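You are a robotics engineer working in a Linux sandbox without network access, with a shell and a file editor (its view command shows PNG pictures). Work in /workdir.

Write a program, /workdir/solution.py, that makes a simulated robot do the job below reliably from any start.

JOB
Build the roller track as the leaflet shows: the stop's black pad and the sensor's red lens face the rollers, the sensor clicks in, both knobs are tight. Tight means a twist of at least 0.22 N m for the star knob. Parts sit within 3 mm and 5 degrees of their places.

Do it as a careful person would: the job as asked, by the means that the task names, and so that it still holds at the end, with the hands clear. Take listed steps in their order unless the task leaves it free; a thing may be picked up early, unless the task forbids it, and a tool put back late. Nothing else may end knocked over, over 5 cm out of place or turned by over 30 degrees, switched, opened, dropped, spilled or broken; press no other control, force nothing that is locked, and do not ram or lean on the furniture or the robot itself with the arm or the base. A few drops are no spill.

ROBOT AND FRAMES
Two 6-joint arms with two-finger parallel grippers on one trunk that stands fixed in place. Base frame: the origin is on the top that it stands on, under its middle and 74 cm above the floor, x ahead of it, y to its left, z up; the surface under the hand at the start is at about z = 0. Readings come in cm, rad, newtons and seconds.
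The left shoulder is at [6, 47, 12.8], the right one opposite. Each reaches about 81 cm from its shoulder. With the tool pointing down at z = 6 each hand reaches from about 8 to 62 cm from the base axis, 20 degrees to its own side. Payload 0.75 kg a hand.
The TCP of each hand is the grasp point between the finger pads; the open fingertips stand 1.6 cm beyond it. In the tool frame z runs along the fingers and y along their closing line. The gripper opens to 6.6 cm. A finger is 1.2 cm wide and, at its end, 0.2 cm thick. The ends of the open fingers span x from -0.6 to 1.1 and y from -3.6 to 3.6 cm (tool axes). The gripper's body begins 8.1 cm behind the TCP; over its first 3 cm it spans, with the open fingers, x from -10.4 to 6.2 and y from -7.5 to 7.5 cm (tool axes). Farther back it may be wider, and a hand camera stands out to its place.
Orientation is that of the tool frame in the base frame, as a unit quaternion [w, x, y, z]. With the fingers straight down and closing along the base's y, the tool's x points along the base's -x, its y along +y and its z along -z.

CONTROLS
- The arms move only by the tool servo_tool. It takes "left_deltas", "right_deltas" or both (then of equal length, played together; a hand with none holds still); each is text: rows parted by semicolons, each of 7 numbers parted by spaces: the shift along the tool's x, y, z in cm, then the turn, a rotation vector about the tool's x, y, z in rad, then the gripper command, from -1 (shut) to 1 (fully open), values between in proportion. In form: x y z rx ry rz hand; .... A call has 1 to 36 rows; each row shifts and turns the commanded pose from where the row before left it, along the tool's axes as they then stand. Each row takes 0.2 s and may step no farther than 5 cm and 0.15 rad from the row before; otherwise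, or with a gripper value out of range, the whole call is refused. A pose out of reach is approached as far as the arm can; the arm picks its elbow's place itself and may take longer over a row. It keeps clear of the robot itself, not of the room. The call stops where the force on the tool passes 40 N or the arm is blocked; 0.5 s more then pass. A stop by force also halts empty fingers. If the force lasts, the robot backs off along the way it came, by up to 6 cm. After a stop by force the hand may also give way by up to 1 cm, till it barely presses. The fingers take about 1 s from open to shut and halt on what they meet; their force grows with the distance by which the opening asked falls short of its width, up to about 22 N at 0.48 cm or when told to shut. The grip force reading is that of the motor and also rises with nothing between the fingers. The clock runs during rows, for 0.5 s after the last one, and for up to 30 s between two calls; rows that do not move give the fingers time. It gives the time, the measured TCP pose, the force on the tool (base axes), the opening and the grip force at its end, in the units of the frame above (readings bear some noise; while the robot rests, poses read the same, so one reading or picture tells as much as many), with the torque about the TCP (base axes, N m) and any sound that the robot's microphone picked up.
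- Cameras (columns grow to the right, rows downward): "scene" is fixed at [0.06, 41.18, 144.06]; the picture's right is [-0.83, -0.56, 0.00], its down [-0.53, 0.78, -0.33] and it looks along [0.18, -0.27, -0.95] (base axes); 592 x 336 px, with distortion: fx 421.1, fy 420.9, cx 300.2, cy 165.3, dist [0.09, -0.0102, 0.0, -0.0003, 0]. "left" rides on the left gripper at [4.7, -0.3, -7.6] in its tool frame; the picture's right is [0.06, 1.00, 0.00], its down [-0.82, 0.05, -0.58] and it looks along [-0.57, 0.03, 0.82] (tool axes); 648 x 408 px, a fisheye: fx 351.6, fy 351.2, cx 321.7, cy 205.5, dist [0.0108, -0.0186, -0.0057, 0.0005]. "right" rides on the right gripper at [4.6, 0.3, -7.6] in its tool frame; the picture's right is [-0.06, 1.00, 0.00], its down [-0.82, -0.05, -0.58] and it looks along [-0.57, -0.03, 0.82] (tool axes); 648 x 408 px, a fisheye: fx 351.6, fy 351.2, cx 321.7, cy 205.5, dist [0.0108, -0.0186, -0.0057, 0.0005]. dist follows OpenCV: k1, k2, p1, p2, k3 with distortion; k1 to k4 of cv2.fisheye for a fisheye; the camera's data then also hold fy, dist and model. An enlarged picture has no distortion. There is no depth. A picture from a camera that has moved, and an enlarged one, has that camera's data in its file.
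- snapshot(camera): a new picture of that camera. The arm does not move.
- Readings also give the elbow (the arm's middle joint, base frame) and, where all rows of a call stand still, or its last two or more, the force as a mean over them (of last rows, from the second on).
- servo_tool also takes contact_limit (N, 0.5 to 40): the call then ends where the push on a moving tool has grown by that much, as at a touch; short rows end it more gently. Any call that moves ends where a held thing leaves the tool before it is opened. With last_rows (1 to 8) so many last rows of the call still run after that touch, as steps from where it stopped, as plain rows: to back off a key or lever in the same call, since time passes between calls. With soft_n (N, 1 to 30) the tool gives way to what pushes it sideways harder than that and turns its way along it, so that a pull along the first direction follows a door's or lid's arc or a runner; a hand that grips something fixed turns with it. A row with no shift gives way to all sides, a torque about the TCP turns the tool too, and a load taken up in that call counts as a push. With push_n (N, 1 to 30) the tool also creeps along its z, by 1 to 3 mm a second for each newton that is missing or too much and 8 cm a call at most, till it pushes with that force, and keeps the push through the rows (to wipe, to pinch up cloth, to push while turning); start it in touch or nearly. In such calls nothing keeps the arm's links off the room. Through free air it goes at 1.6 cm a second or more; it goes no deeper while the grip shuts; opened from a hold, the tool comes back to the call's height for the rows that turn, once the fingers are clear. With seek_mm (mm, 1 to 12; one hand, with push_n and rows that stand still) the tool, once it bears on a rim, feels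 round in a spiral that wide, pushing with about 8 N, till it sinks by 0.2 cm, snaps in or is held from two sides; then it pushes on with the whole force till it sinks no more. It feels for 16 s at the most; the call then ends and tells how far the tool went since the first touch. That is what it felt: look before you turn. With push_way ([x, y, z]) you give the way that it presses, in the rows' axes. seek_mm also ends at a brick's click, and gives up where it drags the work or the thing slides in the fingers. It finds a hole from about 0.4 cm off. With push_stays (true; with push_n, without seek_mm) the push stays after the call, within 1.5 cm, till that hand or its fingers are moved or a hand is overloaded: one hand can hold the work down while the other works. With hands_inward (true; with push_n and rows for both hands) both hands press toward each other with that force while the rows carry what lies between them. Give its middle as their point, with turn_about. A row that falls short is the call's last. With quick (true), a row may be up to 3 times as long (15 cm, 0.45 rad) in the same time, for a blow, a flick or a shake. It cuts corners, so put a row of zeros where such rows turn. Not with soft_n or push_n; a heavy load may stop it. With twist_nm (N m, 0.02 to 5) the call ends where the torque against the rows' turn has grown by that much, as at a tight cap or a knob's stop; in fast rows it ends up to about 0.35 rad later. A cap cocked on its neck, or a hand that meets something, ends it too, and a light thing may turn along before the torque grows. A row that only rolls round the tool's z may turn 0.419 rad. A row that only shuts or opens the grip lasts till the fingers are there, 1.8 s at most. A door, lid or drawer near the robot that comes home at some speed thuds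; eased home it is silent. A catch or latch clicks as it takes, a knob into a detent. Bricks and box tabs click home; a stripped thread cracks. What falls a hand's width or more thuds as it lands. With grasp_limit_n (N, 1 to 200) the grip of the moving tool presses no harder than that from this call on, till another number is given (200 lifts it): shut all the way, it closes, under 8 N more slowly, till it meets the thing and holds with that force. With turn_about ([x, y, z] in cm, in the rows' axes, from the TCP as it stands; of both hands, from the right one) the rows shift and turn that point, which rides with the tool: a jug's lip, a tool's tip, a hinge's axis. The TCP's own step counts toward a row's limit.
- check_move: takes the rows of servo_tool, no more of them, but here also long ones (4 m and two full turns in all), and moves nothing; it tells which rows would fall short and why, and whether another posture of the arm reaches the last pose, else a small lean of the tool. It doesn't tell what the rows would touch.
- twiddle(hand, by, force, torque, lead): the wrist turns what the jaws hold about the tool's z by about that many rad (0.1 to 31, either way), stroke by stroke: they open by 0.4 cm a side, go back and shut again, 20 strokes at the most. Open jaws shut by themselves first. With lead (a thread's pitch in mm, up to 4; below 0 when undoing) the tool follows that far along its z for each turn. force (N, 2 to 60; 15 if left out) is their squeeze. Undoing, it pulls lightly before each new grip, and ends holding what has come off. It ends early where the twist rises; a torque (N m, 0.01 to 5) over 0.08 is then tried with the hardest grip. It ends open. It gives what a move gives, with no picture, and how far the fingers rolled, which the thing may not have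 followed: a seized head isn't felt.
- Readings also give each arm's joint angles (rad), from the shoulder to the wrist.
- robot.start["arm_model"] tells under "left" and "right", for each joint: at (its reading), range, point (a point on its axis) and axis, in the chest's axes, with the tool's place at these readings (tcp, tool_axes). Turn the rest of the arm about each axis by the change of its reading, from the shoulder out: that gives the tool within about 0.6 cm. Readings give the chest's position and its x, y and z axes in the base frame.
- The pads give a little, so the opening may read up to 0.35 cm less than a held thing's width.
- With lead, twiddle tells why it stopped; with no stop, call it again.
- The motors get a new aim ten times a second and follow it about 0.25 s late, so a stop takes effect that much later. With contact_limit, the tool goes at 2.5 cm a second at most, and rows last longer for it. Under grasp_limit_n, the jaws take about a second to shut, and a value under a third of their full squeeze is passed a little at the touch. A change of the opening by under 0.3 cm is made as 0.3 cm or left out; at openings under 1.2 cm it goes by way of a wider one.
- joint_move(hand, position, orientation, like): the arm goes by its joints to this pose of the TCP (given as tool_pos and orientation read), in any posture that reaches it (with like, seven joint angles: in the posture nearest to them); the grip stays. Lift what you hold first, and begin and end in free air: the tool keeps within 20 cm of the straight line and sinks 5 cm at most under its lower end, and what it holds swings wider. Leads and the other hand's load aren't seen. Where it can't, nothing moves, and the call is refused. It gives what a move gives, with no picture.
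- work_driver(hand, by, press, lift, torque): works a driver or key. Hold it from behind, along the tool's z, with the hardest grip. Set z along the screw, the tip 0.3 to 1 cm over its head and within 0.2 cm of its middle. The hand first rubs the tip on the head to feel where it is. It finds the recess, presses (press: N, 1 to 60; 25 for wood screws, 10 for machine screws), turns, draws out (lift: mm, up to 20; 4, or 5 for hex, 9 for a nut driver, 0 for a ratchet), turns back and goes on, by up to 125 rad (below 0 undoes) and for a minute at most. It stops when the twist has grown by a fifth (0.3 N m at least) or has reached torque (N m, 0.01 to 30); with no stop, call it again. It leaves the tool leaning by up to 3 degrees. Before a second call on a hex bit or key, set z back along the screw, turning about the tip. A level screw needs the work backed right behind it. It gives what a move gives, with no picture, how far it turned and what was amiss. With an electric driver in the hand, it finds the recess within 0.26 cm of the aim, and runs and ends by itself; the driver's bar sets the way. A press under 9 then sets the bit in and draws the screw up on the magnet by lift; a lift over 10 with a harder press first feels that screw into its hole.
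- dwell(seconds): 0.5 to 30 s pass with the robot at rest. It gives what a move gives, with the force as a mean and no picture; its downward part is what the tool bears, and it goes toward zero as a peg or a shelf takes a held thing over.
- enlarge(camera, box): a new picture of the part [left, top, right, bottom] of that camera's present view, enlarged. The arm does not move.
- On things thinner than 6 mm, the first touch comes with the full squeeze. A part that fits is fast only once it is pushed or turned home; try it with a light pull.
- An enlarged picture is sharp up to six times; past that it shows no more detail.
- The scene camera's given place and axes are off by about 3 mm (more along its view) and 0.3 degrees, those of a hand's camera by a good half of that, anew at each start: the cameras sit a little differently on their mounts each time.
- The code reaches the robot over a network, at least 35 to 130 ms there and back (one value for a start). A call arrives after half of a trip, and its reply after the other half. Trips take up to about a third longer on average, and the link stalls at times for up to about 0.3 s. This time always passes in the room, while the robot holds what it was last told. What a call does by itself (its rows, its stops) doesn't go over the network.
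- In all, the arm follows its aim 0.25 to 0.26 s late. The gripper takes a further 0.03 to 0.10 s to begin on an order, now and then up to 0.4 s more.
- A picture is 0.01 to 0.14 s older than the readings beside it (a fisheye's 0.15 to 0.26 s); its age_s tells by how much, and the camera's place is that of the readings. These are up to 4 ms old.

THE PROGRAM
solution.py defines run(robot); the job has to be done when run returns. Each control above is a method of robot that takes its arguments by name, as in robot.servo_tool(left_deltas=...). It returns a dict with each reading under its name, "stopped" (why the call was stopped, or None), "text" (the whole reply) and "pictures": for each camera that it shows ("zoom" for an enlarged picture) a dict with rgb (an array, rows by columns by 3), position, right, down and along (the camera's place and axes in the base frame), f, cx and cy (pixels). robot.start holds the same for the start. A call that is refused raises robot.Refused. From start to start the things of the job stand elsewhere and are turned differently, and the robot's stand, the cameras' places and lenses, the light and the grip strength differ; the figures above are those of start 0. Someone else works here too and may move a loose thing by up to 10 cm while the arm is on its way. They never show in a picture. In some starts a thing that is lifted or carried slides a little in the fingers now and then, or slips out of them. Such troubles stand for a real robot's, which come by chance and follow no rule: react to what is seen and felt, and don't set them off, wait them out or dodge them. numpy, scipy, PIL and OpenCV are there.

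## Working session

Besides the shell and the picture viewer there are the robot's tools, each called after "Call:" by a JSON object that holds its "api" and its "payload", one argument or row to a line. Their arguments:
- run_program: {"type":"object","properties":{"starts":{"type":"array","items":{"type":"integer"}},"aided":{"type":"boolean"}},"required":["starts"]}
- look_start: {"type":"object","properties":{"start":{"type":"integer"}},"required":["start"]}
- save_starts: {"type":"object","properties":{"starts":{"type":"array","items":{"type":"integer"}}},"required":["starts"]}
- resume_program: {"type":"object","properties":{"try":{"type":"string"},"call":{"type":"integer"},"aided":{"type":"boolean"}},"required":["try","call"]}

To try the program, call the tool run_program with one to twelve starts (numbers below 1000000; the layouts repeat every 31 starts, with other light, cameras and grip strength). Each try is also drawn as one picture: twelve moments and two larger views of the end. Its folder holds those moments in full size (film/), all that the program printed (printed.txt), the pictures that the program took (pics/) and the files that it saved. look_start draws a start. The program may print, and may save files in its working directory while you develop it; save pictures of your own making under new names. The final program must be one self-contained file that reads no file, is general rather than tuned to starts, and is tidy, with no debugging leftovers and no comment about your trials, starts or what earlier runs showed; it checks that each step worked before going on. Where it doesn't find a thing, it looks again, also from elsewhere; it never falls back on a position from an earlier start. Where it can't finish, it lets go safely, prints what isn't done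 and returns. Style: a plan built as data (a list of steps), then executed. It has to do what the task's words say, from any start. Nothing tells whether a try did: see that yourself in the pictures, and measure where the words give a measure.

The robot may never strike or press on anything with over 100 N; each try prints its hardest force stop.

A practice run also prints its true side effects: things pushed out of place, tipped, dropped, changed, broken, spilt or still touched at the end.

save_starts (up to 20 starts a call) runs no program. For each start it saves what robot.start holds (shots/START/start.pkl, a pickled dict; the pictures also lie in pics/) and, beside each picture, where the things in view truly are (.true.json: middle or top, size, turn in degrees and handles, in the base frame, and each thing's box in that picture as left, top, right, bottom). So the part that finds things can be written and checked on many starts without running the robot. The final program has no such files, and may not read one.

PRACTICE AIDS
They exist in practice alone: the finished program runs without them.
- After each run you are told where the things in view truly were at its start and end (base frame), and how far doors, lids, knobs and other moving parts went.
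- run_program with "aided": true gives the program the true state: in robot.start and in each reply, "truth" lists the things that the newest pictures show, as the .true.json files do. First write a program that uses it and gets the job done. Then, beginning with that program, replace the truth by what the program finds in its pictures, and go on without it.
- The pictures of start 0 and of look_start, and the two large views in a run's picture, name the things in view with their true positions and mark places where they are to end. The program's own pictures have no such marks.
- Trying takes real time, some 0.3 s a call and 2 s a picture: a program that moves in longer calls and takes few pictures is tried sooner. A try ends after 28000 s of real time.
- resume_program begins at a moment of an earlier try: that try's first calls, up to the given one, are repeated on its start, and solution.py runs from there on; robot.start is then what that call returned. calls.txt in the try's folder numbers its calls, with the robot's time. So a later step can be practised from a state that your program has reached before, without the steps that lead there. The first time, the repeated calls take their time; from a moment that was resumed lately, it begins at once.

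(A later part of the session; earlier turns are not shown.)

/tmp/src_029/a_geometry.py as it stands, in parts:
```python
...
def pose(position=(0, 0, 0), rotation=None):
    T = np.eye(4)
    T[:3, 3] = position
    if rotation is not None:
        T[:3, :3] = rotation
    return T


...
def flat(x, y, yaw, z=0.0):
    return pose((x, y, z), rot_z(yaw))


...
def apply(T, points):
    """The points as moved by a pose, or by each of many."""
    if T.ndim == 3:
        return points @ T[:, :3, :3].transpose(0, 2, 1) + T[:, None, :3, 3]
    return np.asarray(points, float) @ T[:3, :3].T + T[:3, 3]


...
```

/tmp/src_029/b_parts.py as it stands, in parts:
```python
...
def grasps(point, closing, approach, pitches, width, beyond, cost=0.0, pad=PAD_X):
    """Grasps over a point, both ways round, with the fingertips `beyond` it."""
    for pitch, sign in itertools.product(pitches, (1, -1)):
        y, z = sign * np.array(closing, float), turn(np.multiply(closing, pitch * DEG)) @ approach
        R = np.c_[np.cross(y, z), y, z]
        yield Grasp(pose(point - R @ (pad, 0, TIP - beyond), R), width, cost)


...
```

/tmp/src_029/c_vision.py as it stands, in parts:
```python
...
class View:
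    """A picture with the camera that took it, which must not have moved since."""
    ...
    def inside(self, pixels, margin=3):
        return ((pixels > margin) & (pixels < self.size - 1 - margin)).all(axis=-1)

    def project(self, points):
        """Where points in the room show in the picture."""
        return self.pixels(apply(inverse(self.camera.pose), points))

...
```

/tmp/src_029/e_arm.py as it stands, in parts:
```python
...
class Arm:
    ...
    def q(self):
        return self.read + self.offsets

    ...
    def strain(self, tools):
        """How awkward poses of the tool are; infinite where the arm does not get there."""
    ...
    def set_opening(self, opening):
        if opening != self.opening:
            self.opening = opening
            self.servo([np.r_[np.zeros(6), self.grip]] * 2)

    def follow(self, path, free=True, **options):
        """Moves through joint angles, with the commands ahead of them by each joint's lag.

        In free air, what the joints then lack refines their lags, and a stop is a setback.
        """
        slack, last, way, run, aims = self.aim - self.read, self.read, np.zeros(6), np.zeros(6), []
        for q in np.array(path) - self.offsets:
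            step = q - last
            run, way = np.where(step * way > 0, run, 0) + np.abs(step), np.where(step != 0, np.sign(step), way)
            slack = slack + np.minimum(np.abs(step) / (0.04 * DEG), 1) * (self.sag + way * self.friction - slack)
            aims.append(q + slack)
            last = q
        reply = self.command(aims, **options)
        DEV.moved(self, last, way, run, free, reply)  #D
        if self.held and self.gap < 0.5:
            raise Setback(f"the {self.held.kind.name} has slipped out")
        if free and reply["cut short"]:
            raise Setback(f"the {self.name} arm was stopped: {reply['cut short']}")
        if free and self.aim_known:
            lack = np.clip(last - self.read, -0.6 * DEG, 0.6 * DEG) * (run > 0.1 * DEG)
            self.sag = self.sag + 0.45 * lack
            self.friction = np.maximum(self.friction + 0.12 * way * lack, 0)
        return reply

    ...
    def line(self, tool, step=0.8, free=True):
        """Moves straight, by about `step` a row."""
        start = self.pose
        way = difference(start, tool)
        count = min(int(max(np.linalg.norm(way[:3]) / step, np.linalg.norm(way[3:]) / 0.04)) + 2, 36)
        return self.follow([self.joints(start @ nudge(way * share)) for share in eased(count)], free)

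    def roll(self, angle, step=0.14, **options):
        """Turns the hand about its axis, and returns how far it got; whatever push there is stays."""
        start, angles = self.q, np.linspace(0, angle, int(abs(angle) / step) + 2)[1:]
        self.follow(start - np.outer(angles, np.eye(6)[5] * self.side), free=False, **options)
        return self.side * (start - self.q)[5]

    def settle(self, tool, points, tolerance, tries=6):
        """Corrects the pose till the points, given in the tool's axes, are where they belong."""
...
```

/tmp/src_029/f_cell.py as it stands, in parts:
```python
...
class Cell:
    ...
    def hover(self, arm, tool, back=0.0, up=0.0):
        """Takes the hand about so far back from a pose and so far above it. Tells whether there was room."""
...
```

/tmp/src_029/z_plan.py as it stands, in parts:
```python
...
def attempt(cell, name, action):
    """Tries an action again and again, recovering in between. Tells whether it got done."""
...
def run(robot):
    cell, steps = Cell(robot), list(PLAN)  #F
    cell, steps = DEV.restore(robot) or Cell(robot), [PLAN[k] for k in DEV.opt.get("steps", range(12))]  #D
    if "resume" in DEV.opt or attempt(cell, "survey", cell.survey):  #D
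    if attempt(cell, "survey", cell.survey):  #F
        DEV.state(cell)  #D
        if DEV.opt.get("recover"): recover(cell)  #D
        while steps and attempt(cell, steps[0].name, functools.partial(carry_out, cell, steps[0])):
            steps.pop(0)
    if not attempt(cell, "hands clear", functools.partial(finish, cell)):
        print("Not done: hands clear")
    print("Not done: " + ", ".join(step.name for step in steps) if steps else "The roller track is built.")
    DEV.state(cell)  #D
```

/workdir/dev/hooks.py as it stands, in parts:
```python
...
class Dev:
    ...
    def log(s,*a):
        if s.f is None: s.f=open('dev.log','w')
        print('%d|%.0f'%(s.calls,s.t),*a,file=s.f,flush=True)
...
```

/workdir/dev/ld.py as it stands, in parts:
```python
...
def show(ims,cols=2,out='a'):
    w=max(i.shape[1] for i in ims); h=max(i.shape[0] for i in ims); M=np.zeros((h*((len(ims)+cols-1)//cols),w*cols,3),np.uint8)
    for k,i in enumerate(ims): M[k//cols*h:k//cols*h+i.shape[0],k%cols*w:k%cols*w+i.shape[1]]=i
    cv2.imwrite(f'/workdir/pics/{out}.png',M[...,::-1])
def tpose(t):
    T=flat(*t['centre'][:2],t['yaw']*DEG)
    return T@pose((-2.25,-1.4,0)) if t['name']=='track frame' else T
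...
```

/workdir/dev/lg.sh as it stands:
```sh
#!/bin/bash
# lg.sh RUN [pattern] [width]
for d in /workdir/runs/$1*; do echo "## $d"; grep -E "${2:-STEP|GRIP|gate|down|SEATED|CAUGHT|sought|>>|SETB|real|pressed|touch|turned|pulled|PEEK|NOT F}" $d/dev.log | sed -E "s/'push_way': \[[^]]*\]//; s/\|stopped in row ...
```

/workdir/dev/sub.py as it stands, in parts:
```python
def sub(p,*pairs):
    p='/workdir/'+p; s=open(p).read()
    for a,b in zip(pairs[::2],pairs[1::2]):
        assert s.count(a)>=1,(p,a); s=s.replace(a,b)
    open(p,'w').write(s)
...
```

```bash
cd /workdir; ls shots; python3 -c "
import json
d=json.load(open('shots/5/pics/000_scene.true.json')); print(d.keys())
for t in d['things']: print(t)
" | cut -c1-400; ls runs/029_start41 runs/029_start41/pics | head -30; cat runs/029_start41/printed.txt; ls pics | head -50
```

```text
0
1
10
11
12
13
14
15
2
3
4
5
6
7
8
9
dict_keys(['time_s', 'things'])
{'name': 'track frame', 'centre': [32.1, -6.9, 3.2], 'size': [32.5, 27.6, 6.4], 'yaw': -94.0, 'tilt': 0, 'foot_top_z': [0.0, 6.4], 'box': [201, 140, 351, 257]}
{'name': 'steel roller', 'centre': [35.9, 27.9, 2.2], 'size': [2.3, 23.6, 2.3], 'yaw': -88.0, 'tilt': 9, 'foot_top_z': [0.9, 3.5], 'box': [135, 118, 159, 205]}
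{'name': 'steel roller', 'centre': [33.4, -29.2, 2.2], 'size': [2.3, 23.6, 2.3], 'yaw': -87.0, 'tilt': 9, 'foot_top_z': [0.9, 3.5], 'box': [363, 151, 373, 242]}
{'name': 'steel roller', 'centre': [36.4, 16.7, 2.2], 'size': [2.3, 23.6, 2.3], 'yaw': -88.0, 'tilt': 9, 'foot_top_z': [0.9, 3.5], 'box': [180, 121, 200, 208]}
{'name': 'steel roller', 'centre': [34.1, -40.4, 2.2], 'size': [2.3, 23.6, 2.3], 'yaw': -87.0, 'tilt': 9, 'foot_top_z': [0.9, 3.5], 'box': [407, 153, 419, 245]}
{'name': 'brake roller', 'centre': [36.1, 22.3, 2.2], 'size': [2.3, 23.6, 2.3], 'yaw': -88.0, 'tilt': 9, 'foot_top_z': [0.9, 3.5], 'box': [157, 119, 181, 206]}
{'name': 'brake roller', 'centre': [33.7, -34.8, 2.2], 'size': [2.3, 23.6, 2.3], 'yaw': -87.0, 'tilt': 9, 'foot_top_z': [0.9, 3.5], 'box': [386, 152, 396, 243]}
{'name': 'end stop', 'centre': [29.1, -57.7, 2.5], 'size': [1.7, 24.8, 5.0], 'yaw': 78.0, 'tilt': 0, 'foot_top_z': [0.0, 5.0], 'box': [473, 175, 502, 269]}
{'name': 'guide rail', 'centre': [54.4, 11.1, 0.8], 'size': [25.6, 2.0, 1.6], 'yaw': -91.0, 'tilt': 0, 'foot_top_z': [0.0, 1.6], 'box': [178, 95, 272, 116]}
{'name': 'guide rail', 'centre': [50.8, -25.8, 0.8], 'size': [25.6, 2.0, 1.6], 'yaw': -89.0, 'tilt': 0, 'foot_top_z': [0.0, 1.6], 'box': [311, 124, 408, 142]}
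{'name': 'star knob', 'centre': [36.4, 36.2, 1.3], 'size': [3.4, 3.4, 2.5], 'yaw': -118.0, 'tilt': 0, 'foot_top_z': [0.0, 2.5], 'box': [108, 147, 124, 162]}
{'name': 'star knob', 'centre': [17.7, 33.9, 1.3], 'size': [3.4, 3.4, 2.5], 'yaw': -91.0, 'tilt': 0, 'foot_top_z': [0.0, 2.5], 'box': [97, 222, 113, 235]}
{'name': 'photo sensor', 'centre': [64.3, -34.5, 1.0], 'size': [2.2, 2.0, 4.2], 'yaw': 50.0, 'tilt': 90, 'foot_top_z': [0.0, 2.0], 'box': [386, 83, 403, 99]}
{'name': 'roller cradle', 'centre': [33.7, -34.9, 1.3], 'size': [16.4, 24.4, 2.6], 'yaw': -87.0, 'tilt': 0, 'foot_top_z': [0.0, 2.6], 'box': [356, 149, 427, 248]}
{'name': 'roller cradle', 'centre': [36.1, 22.2, 1.3], 'size': [16.4, 24.4, 2.6], 'yaw': -88.0, 'tilt': 0, 'foot_top_z': [0.0, 2.6], 'box': [127, 115, 209, 212]}
{'name': 'leaflet', 'centre': [67.9, 3.6, 13.3], 'size': [42.0, 19.3, 26.5], 'yaw': -93.0, 'tilt': 0, 'foot_top_z': [0.0, 26.5], 'box': [168, -7, 346, 108]}
runs/029_start41:
calls.txt
cp
dev.log
film
film.png
fits
moves.pkl
pics
printed.txt
solution.py

runs/029_start41/pics:
000_left.json
000_left.png
000_right.json
000_right.png
000_scene.json
000_scene.png
008_scene.json
008_scene.png
009_zoom.json
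009_zoom.png
013_left.json
013_left.png
017_left.json
017_left.png
021_left.json
021_left.png
025_left.json
The roller track is built.
a.png
b.png
c.png
m0.png
m1.png
```

```bash
cd /workdir && cat > /tmp/t2.py <<'E'
exec(open('/workdir/dev/ld.py').read())
ims=[]
for st in range(16):
    S=pickle.load(open(f'/workdir/shots/{st}/start.pkl','rb'))
    TR=json.load(open(f'/workdir/shots/{st}/pics/000_scene.true.json'))['things']+json.load(open(f'/workdir/shots/{st}/pics/000_left.true.json'))['things']
    t=[t for t in TR if t['name']=='leaflet']
    if not t: print(st,'none'); continue
    T=tpose(t[0])@flat(0,0,np.pi/2)
    p=S['pictures']['scene']
    class C: pass
    c=C(); c.pose=pose(p['position'],np.array([p['right'],p['down'],p['along']]).T); v=View(p,c)
    u,w=np.meshgrid(np.linspace(21,-21,380),np.linspace(1,0,270))
    P=np.stack([-9.6+15*w,u,0.3+26.2*w],-1)
    best=None
    for n in('left','right'):
        p=S['pictures'][n]; c=C(); c.pose=pose(p['position'],np.array([p['right'],p['down'],p['along']]).T); v=View(p,c)
        px=v.project(apply(T,P.reshape(-1,3))).reshape(270,380,2).astype(np.float32); sh=v.inside(px).mean()
        if best is None or sh>best[0]: best=(sh,cv2.remap(v.rgb,px,None,cv2.INTER_CUBIC))
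    ims.append(best[1])
show(ims,4,'a')
E
python3 /tmp/t2.py
```

```text
4 none
7 none
15 none
```

View /workdir/pics/a.png

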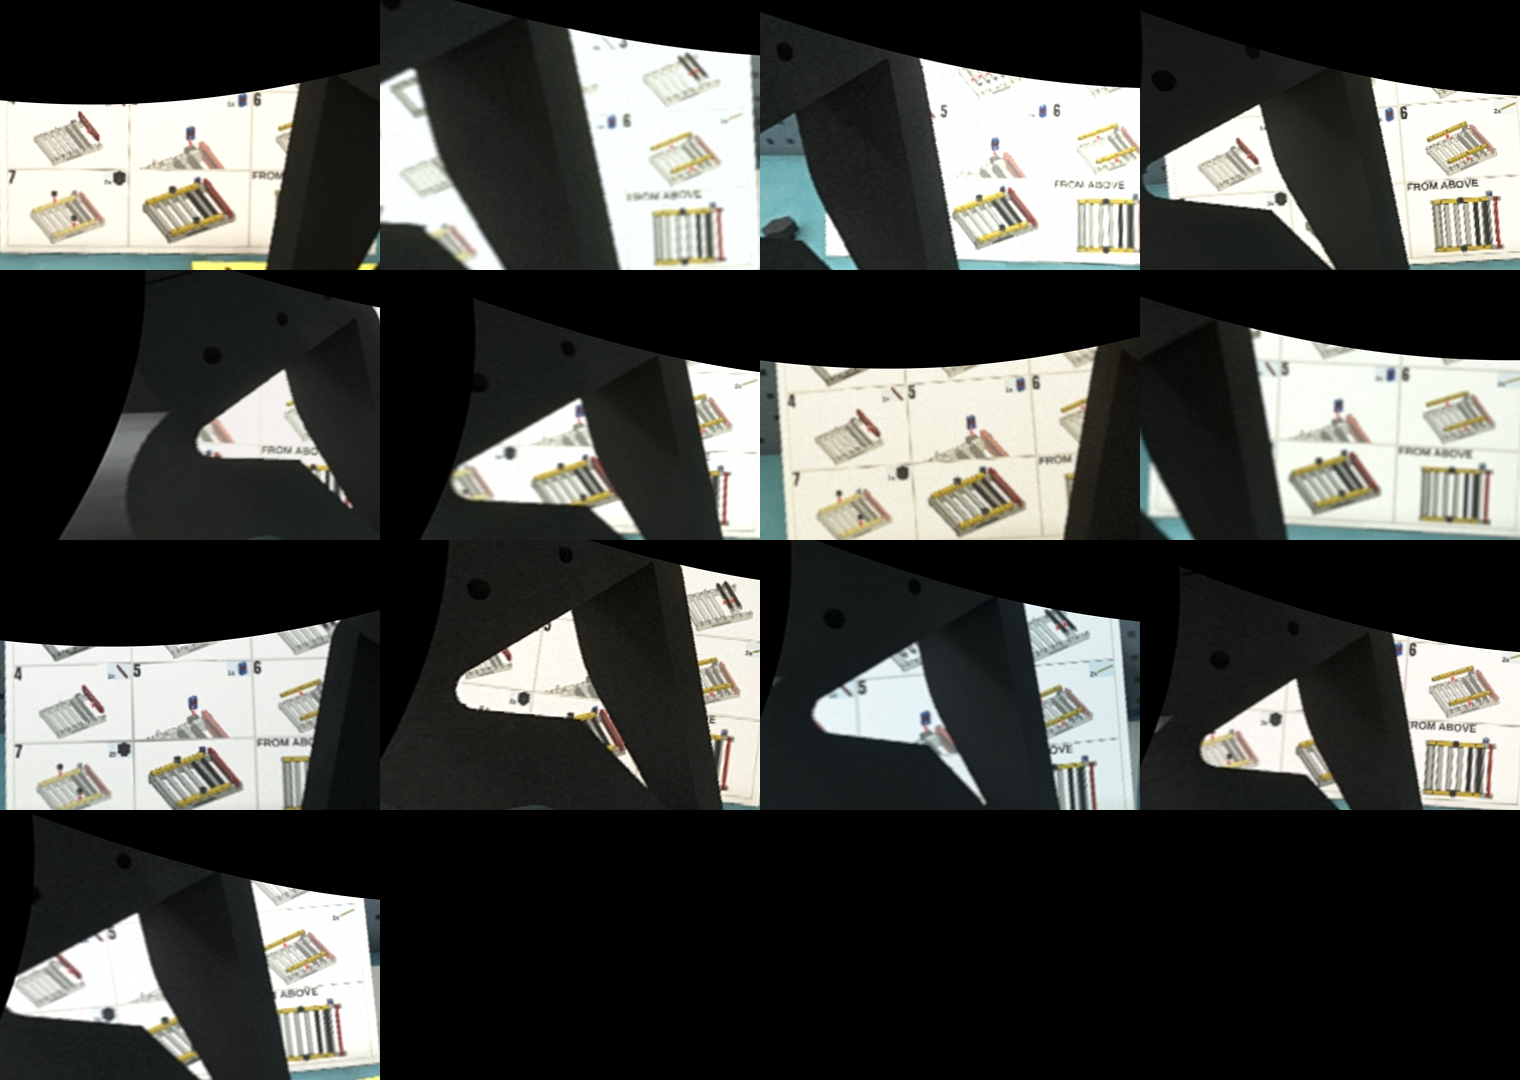

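```bash
cd /workdir && for s in 41 42 43 45 36 39 62 64 66 32 34 38; do bash dev/lg.sh 029_start$s 'STEP.* [1-9]$|SETB|CAUGHT|STRAY|NOT F|heard|stopped|out of' 170; done
```

```text
## /workdir/runs/029_start41
383|586   >> servo_tool {} None heard: snap
551|869   >> servo_tool {'twist_nm': 0.15} stopped in row 31 (left hand): the torque grew by the amount asked stopped in row 31 (left hand): the torque grew by the amount
649|1047   >> servo_tool {'twist_nm': 0.15} stopped in row 32 (left hand): the torque grew by the amount asked stopped in row 32 (left hand): the torque grew by the amoun
## /workdir/runs/029_start42
416|661   >> servo_tool {} None heard: snap
608|984   >> servo_tool {'twist_nm': 0.15} stopped in row 32 (right hand): the torque grew by the amount asked stopped in row 32 (right hand): the torque grew by the amou
701|1154   >> servo_tool {'twist_nm': 0.15} stopped in row 31 (left hand): the torque grew by the amount asked stopped in row 31 (left hand): the torque grew by the amoun
## /workdir/runs/029_start43
386|628   >> servo_tool {} None heard: snap
433|690 STRAY guide rail 0.76 -> 0.97, 481.7 -> 609.3
461|747 CAUGHT
462|759   >> servo_tool {'push_n': 8, , 'seek_mm': 4} stopped in row 2 (right hand): it sank and bears again, or is held from two sides the right tool went since the firs
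566|953   >> servo_tool {'twist_nm': 0.15} stopped in row 31 (left hand): the torque grew by the amount asked stopped in row 31 (left hand): the torque grew by the amount
691|1196   >> servo_tool {'twist_nm': 0.15} stopped in row 31 (right hand): the torque grew by the amount asked stopped in row 31 (right hand): the torque grew by the amo
## /workdir/runs/029_start45
143|253 CAUGHT
144|257   >> servo_tool {'push_n': 8, , 'seek_mm': 4} stopped in row 2 (left hand): it sank and bears again, or is held from two sides the left tool went since the first 
201|343   >> servo_tool {} stopped in row 4 (right hand): the held thing left the tool stopped in row 4 (right hand): the held thing left the tool; the commanded pose is 
201|343 SETBACK the brake roller has slipped out
201|343 ==== STEP brake roller in slot 5 1
394|666   >> servo_tool {} None heard: snap
567|961   >> servo_tool {'twist_nm': 0.15} stopped in row 31 (left hand): the torque grew by the amount asked stopped in row 31 (left hand): the torque grew by the amount
697|1208   >> servo_tool {'twist_nm': 0.15} stopped in row 31 (right hand): the torque grew by the amount asked stopped in row 31 (right hand): the torque grew by the amo
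## /workdir/runs/029_start36
439|777   >> servo_tool {} None heard: snap
513|891 CAUGHT
514|898   >> servo_tool {'push_n': 8, , 'seek_mm': 4} stopped in row 2 (right hand): it sank and bears again, or is held from two sides the right tool went since the firs
635|1103   >> servo_tool {'twist_nm': 0.15} stopped in row 32 (right hand): the torque grew by the amount asked stopped in row 32 (right hand): the torque grew by the amo
764|1304   >> servo_tool {'twist_nm': 0.15} stopped in row 32 (left hand): the torque grew by the amount asked stopped in row 32 (left hand): the torque grew by the amoun
## /workdir/runs/029_start39
424|709   >> servo_tool {} None heard: snap
596|997   >> servo_tool {'twist_nm': 0.15} stopped in row 32 (left hand): the torque grew by the amount asked stopped in row 32 (left hand): the torque grew by the amount
715|1208   >> servo_tool {'twist_nm': 0.15} stopped in row 30 (left hand): the torque grew by the amount asked stopped in row 30 (left hand): the torque grew by the amoun
## /workdir/runs/029_start62
70|135 STRAY steel roller 0.70 -> 0.81, 553.8 -> 600.5
363|594   >> servo_tool {} None heard: snap
434|700 CAUGHT
435|704   >> servo_tool {'push_n': 8, , 'seek_mm': 4} stopped in row 2 (right hand): it sank and bears again, or is held from two sides the right tool went since the firs
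540|879   >> servo_tool {'twist_nm': 0.15} stopped in row 31 (left hand): the torque grew by the amount asked stopped in row 31 (left hand): the torque grew by the amount
641|1049   >> servo_tool {'twist_nm': 0.15} stopped in row 32 (left hand): the torque grew by the amount asked stopped in row 32 (left hand): the torque grew by the amoun
## /workdir/runs/029_start64
381|622   >> servo_tool {} None heard: snap
551|894   >> servo_tool {'twist_nm': 0.15} stopped in row 32 (left hand): the torque grew by the amount asked stopped in row 32 (left hand): the torque grew by the amount
647|1067   >> servo_tool {'twist_nm': 0.15} stopped in row 31 (left hand): the torque grew by the amount asked stopped in row 31 (left hand): the torque grew by the amoun
## /workdir/runs/029_start66
325|575 SETBACK the sensor is not where it was
325|575 ==== STEP sensor clicked in 1
363|644 CAUGHT
364|647   >> servo_tool {'push_n': 8, , 'seek_mm': 4} stopped in row 2 (right hand): it sank and bears again, or is held from two sides the right tool went since the firs
386|680   >> servo_tool {} None heard: snap
575|1026   >> servo_tool {'twist_nm': 0.15} stopped in row 31 (right hand): the torque grew by the amount asked stopped in row 31 (right hand): the torque grew by the amo
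670|1202   >> servo_tool {'twist_nm': 0.15} stopped in row 32 (left hand): the torque grew by the amount asked stopped in row 32 (left hand): the torque grew by the amoun
## /workdir/runs/029_start32
98|170 CAUGHT
99|174   >> servo_tool {'push_n': 8, , 'seek_mm': 4} stopped in row 2 (right hand): it sank and bears again, or is held from two sides the right tool went since the first
360|576   >> servo_tool {} None heard: snap
467|744 CAUGHT
560|922   >> servo_tool {'twist_nm': 0.15} stopped in row 32 (left hand): the torque grew by the amount asked stopped in row 32 (left hand): the torque grew by the amount
689|1155   >> servo_tool {'twist_nm': 0.15} stopped in row 32 (right hand): the torque grew by the amount asked stopped in row 32 (right hand): the torque grew by the amo
## /workdir/runs/029_start34
162|271 CAUGHT
163|274   >> servo_tool {'push_n': 8, , 'seek_mm': 4} stopped in row 2 (right hand): it sank and bears again, or is held from two sides the right tool went since the firs
252|414   >> servo_tool {} stopped in row 15 (left hand): the held thing left the tool stopped in row 15 (left hand): the held thing left the tool; the commanded pose is 
252|414 SETBACK the brake roller has slipped out
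252|414 ==== STEP brake roller in slot 6 1
439|719   >> servo_tool {} None heard: snap
614|1004   >> servo_tool {'twist_nm': 0.15} stopped in row 31 (left hand): the torque grew by the amount asked stopped in row 31 (left hand): the torque grew by the amoun
718|1182   >> servo_tool {'twist_nm': 0.15} stopped in row 31 (left hand): the torque grew by the amount asked stopped in row 31 (left hand): the torque grew by the amoun
## /workdir/runs/029_start38
404|710   >> servo_tool {} None heard: snap
604|1044   >> servo_tool {'twist_nm': 0.15} stopped in row 31 (right hand): the torque grew by the amount asked stopped in row 31 (right hand): the torque grew by the amo
712|1240   >> servo_tool {'twist_nm': 0.15} stopped in row 35 (left hand): the torque grew by the amount asked stopped in row 35 (left hand): the torque grew by the amoun
721|1252   >> servo_tool {'twist_nm': 0.15} stopped in row 3 (left hand): the torque grew by the amount asked stopped in row 3 (left hand): the torque grew by the amount 
```

```bash
cd /workdir && for s in 41 42 43 45 36 39 62 64 66 32 34 38; do echo "== $s"; grep -E 'STEP star|twist 0|stroke' runs/029_start$s/dev.log | awk '/STEP/{if(l)print l; l=""} /stroke/{l=$3" tot "$5" |"} /twist/{l=l" "$3} END{print l}'; grep pressed runs/029_start$s/dev.log | tail -1; done
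```

```text
== 41
3.62 tot 32.9 | 0.38 0.38 0.40 0.44
3.65 tot 32.9 | 0.36 0.35 0.42 0.43
383|586 pressed [ 0.08 -0.02 -0.08] [ 5.6  2.6 20.3]
== 42
3.65 tot 32.9 | 0.39 0.38 0.42
3.59 tot 32.9 | 0.30 0.35 0.37 0.37 0.43
416|661 pressed [ 0.   -0.01 -0.06] [ 2.8  2.4 17.2]
== 43
3.56 tot 32.8 | 0.30 0.30 0.34 0.38 0.49
3.63 tot 32.9 | 0.37 0.38 0.35 0.38 0.43
386|628 pressed [-0.06  0.03 -0.09] [ 2.8 -3.3 18.6]
== 45
3.60 tot 32.9 | 0.37 0.34 0.41 0.40 0.47
3.63 tot 32.9 | 0.29 0.30 0.36 0.36 0.46
394|666 pressed [-0.01  0.07 -0.01] [-4.3  2.2 15.3]
== 36
3.76 tot 33.0 | 0.32 0.43
3.73 tot 33.0 | 0.26 0.30 0.32 0.34 0.36 0.42
439|777 pressed [ 0.   -0.03 -0.06] [-0.1 -0.1 16.5]
== 39
3.65 tot 32.9 | 0.36 0.41 0.45
3.52 tot 32.8 | 0.22 0.30 0.29 0.35 0.34 0.45
424|709 pressed [-0.02  0.01 -0.13] [-2.  -2.3 16.6]
== 62
3.60 tot 32.9 | 0.30 0.30 0.40 0.39 0.47
3.67 tot 32.9 | 0.35 0.38 0.41 0.42 0.46
363|594 pressed [ 0.03 -0.   -0.09] [ 4.1  3.2 17.7]
== 64
3.67 tot 32.9 | 0.39 0.39 0.42 0.43
3.56 tot 32.8 | 0.26 0.27 0.29 0.34 0.35 0.36 0.34 0.41 0.42
381|622 pressed [-0.06 -0.05 -0.09] [ 1.1  1.7 16.9]
== 66
3.58 tot 32.8 | 0.28 0.31 0.31 0.33 0.38 0.36 0.42
3.69 tot 33.0 | 0.42 0.41 0.46
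386|680 pressed [-0.07 -0.07 -0.04] [ 0.4  0.3 17.4]
== 32
3.64 tot 32.9 | 0.27 0.36 0.32 0.42 0.37 0.47
3.73 tot 33.0 | 0.33 0.38 0.40 0.43
360|576 pressed [-0.09  0.05 -0.11] [ 1.1 -0.6 14.3]
== 34
3.57 tot 32.9 | 0.29 0.31 0.34 0.40 0.42
3.62 tot 32.9 | 0.20 0.31 0.30 0.36 0.37 0.42 0.44
439|719 pressed [ 0.03 -0.03 -0.05] [-1.1 -0.5 16.3]
== 38
3.64 tot 32.9 | 0.42 0.42 0.46
0.05 tot 33.4 | 0.39 0.39 0.43
404|710 pressed [ 0.04 -0.03 -0.11] [-0.1 -0.5 17.7]
```

```bash
cd /workdir && for s in 41 42 43 45 36 39 62 64 66 32 34 38; do echo -n "$s: "; grep -E 'stroke' runs/029_start$s/dev.log | sed 's/.*\] \[//; s/\].*//' | awk '{printf "%s ", $3}'; echo; done; grep -h -E 'SEATED' runs/029_start*/dev.log | sed 's/.*SEATED? //; s/\[ */[/g' | awk -F'[][]' '{split($2,a," "); k=$1; n[k]++; for(i=1;i<=3;i++) if(a[i]>m[k,i]) m[k,i]=a[i]} END{for(k in n) print k,n[k],m[k,1],m[k,2],m[k,3]}'
```

```text
41: 0.1 0.06 0.07 0.06 0.09 0.06 -0.36 0.09 0.09 0.08 0.1 0.14 0.08 -0.26 
42: 0.09 0.11 0.12 0.09 0.1 0.12 -0.33 0.08 0.09 0.07 0.1 0.08 0.06 -0.28 
43: 0.08 0.11 0.04 0.06 0.14 0.1 -0.26 0.12 0.11 0.07 0.13 0.1 0.1 -0.25 
45: 0.08 0.09 0.07 0.08 0.1 0.13 -0.32 0.11 0.07 0.03 0.08 0.04 0.07 -0.28 
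36: 0.07 0.11 0.05 0.04 0.1 0.09 -0.32 0.11 0.1 0.1 0.09 0.08 0.1 -0.23 
39: 0.05 0.11 0.13 0.08 0.08 0.08 -0.32 0.09 0.12 0.04 0.11 0.06 0.09 -0.24 
62: 0.07 0.07 0.06 0.09 0.03 0.11 -0.25 0.06 0.08 0.1 0.06 0.05 0.07 -0.3 
64: 0.12 0.12 0.11 0.09 0.09 0.08 -0.27 0.11 0.13 0.07 0.07 0.05 0.12 -0.23 
66: 0.08 0.06 0.06 0.09 0.07 0.05 -0.22 0.09 0.08 0.11 0.09 0.1 0.09 -0.34 
32: 0.09 0.12 0.07 0.07 0.06 0.05 -0.32 0.09 0.07 0.15 0.03 0.11 0.07 -0.32 
34: 0.08 0.08 0.09 0.04 0.08 0.06 -0.25 0.08 0.12 0.08 0.1 0.07 0.08 -0.27 
38: 0.09 0.06 0.06 0.1 0.09 0.07 -0.39 0.06 0.05 0.08 0.03 0.08 0.09 -0.24 -0.29 
brake roller  24 0.06 0.1 0.16
end stop  12 0.17 0.08 0.13
guide rail  24 0.07 0.13 0.26
star knob  24 0.03 0.04 0.05
sensor  24 0.07 0.05 0.12
steel roller  48 0.07 0.15 0.34
```

View /workdir/runs/029_start43/film.png

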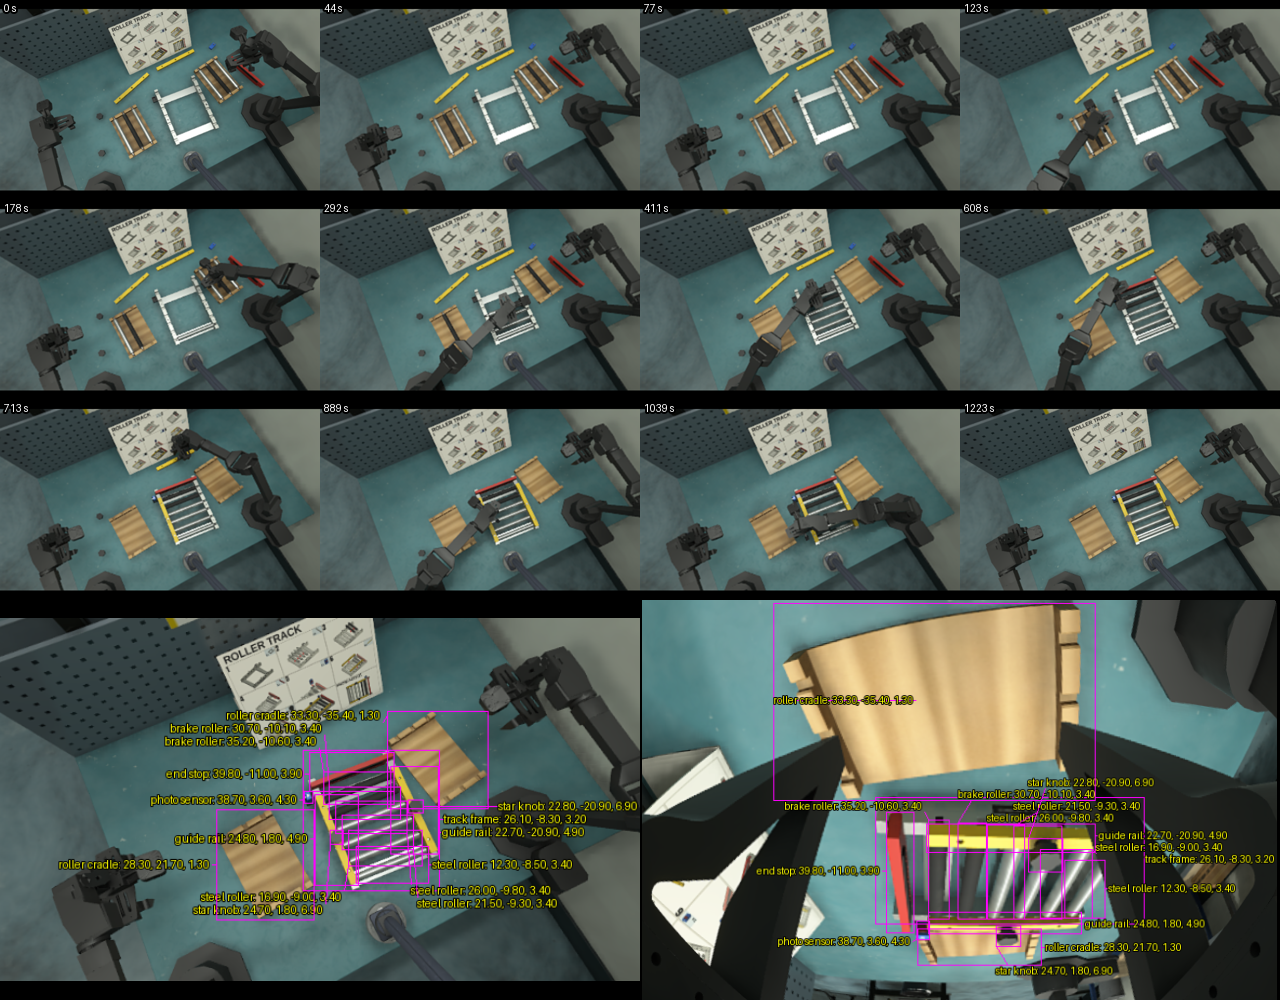

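```bash
cd /workdir && awk -F'|' '$1>=536 && $1<=560' runs/029_start41/dev.log | cut -c1-420; sed -n '551,556p' runs/029_start41/calls.txt | cut -c1-300
```

```text
538|844 fit#240  left  x0.5 star knob m0.90 n87 d0.05/0.1 e[ 0.08  0.06 -0.04] ; frame m0.69 n28 d0.04/0.0 e[ 0.06  0.09 -0.01] ; guide rail m0.00 n0 d0.04/0.0 e[ 0.07  0.04 -0.  ] ; guide rail m0.95 n122 d0.05/0.0 e[ 0.02  0.11 -0.03] ; end stop m0.00 n0 d0.04/0.0 e[ 0.11  0.05 -0.02]
540|846 settled 0.07
542|852 stroke 4.18 total 29.3 [-2.9  1.4  3.3] [ 0.35 -0.07  0.06] gap 3.24
546|857 fit#241  left  x0.6 star knob m0.92 n87 d0.01/0.2 e[ 0.07  0.1  -0.02] ; frame m0.66 n23 d0.02/0.1 e[ 0.04  0.12 -0.01] ; guide rail m0.00 n0 d0.03/0.1 e[ 0.05  0.07 -0.  ] ; guide rail m0.95 n108 d0.02/0.1 e[-0.    0.15 -0.03] ; end stop m0.00 n0 d0.01/0.1 e[ 0.1   0.08 -0.01]
549|860 settled 0.10
551|869   >> servo_tool {'twist_nm': 0.15} stopped in row 31 (left hand): the torque grew by the amount asked; the commanded pose is now the measured one stopped in row 31 (left hand): the torque grew by the amount asked; the commanded pose is now the measured one
551|869 stroke 3.62 total 32.9 [ 4.9 -5.3  3. ] [ 0.05  0.04 -0.36] gap 3.24
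552|870 twist 0.38
553|871 twist 0.38
554|872 twist 0.40
555|874 twist 0.44
560|880 travel left [43.4   6.88 17.02] routes [0.26] 2.26 2.50
551 868.9 s servo_tool
552 870.1 s servo_tool
553 871.3 s servo_tool
554 872.5 s servo_tool
555 873.6 s servo_tool
556 874.8 s servo_tool
```

```bash
cd /workdir && cat > /tmp/e.py <<'E'
import sys; sys.path.insert(0,'/workdir/dev')
from sub import sub
sub('src/e_arm.py',
'''        slack, last, way, run, aims = self.aim''','''        DEV.slip(self, path, free)  #D
        slack, last, way, run, aims = self.aim''')
sub('src/z_plan.py',
'''    if not attempt(cell, "hands clear"''','''    DEV.untwist(cell)  #D
    if not attempt(cell, "hands clear"''')
open('dev/hooks.py','a').write('''    def slip(s,arm,path,free):
        rate=s.opt.get('slip')
        if not rate or not arm.held or not free or getattr(s,'busy',0): return
        if not hasattr(s,'rng'): s.rng=np.random.default_rng(int(abs(arm.read).sum()*1e6))
        if s.rng.uniform()>rate*len(path)*s.opt.get('weights',{}).get(arm.held.kind.name.split()[-1],1): return
        s.busy=1
        try: arm.follow(path[:s.rng.integers(len(path))+1])
        finally: s.busy=0
        s.log('DROP',arm.held.kind.name,arm.held.centre,'in frame',s.G['apply'](s.G['inverse'](s.cell.frame.pose),arm.held.centre)); arm.set_opening(min(arm.gap+1.2,6.6)); arm.set_opening(0)
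        raise s.G['Setback']('dropped')
    def untwist(s,cell):
        if not s.opt.get('untwist'): return
        G=s.G
        for knob in [t for t in cell.things if t.kind is G['KNOB'] and t.fitted][-1:]:
            arm=knob.arm; tools=np.array([knob.pose@G['flat'](0,0,k*np.pi/3)@G['KNOB'].grasps[0].pose for k in range(6)])
            T=tools[arm.strain(tools).argmin()]; arm.set_opening(5.2); cell.hover(arm,T,2.5); arm.line(T); arm.settle(T,G['box']((-1.5,1.5),(0,),(0,)),0.1,3); arm.set_opening(0)
            for k in range(45):
                arm.roll(-0.015); s.log('UNTWIST %.3f %.2f gap %.2f'%(arm.q[5],-arm.torque@arm.pose[:3,2],arm.gap))
            arm.set_opening(5.2); G['withdraw'](arm)
''')
E
python3 /tmp/e.py; python3 dev/build.py slip=0.004 untwist=1
```

```text
2198 lines
```

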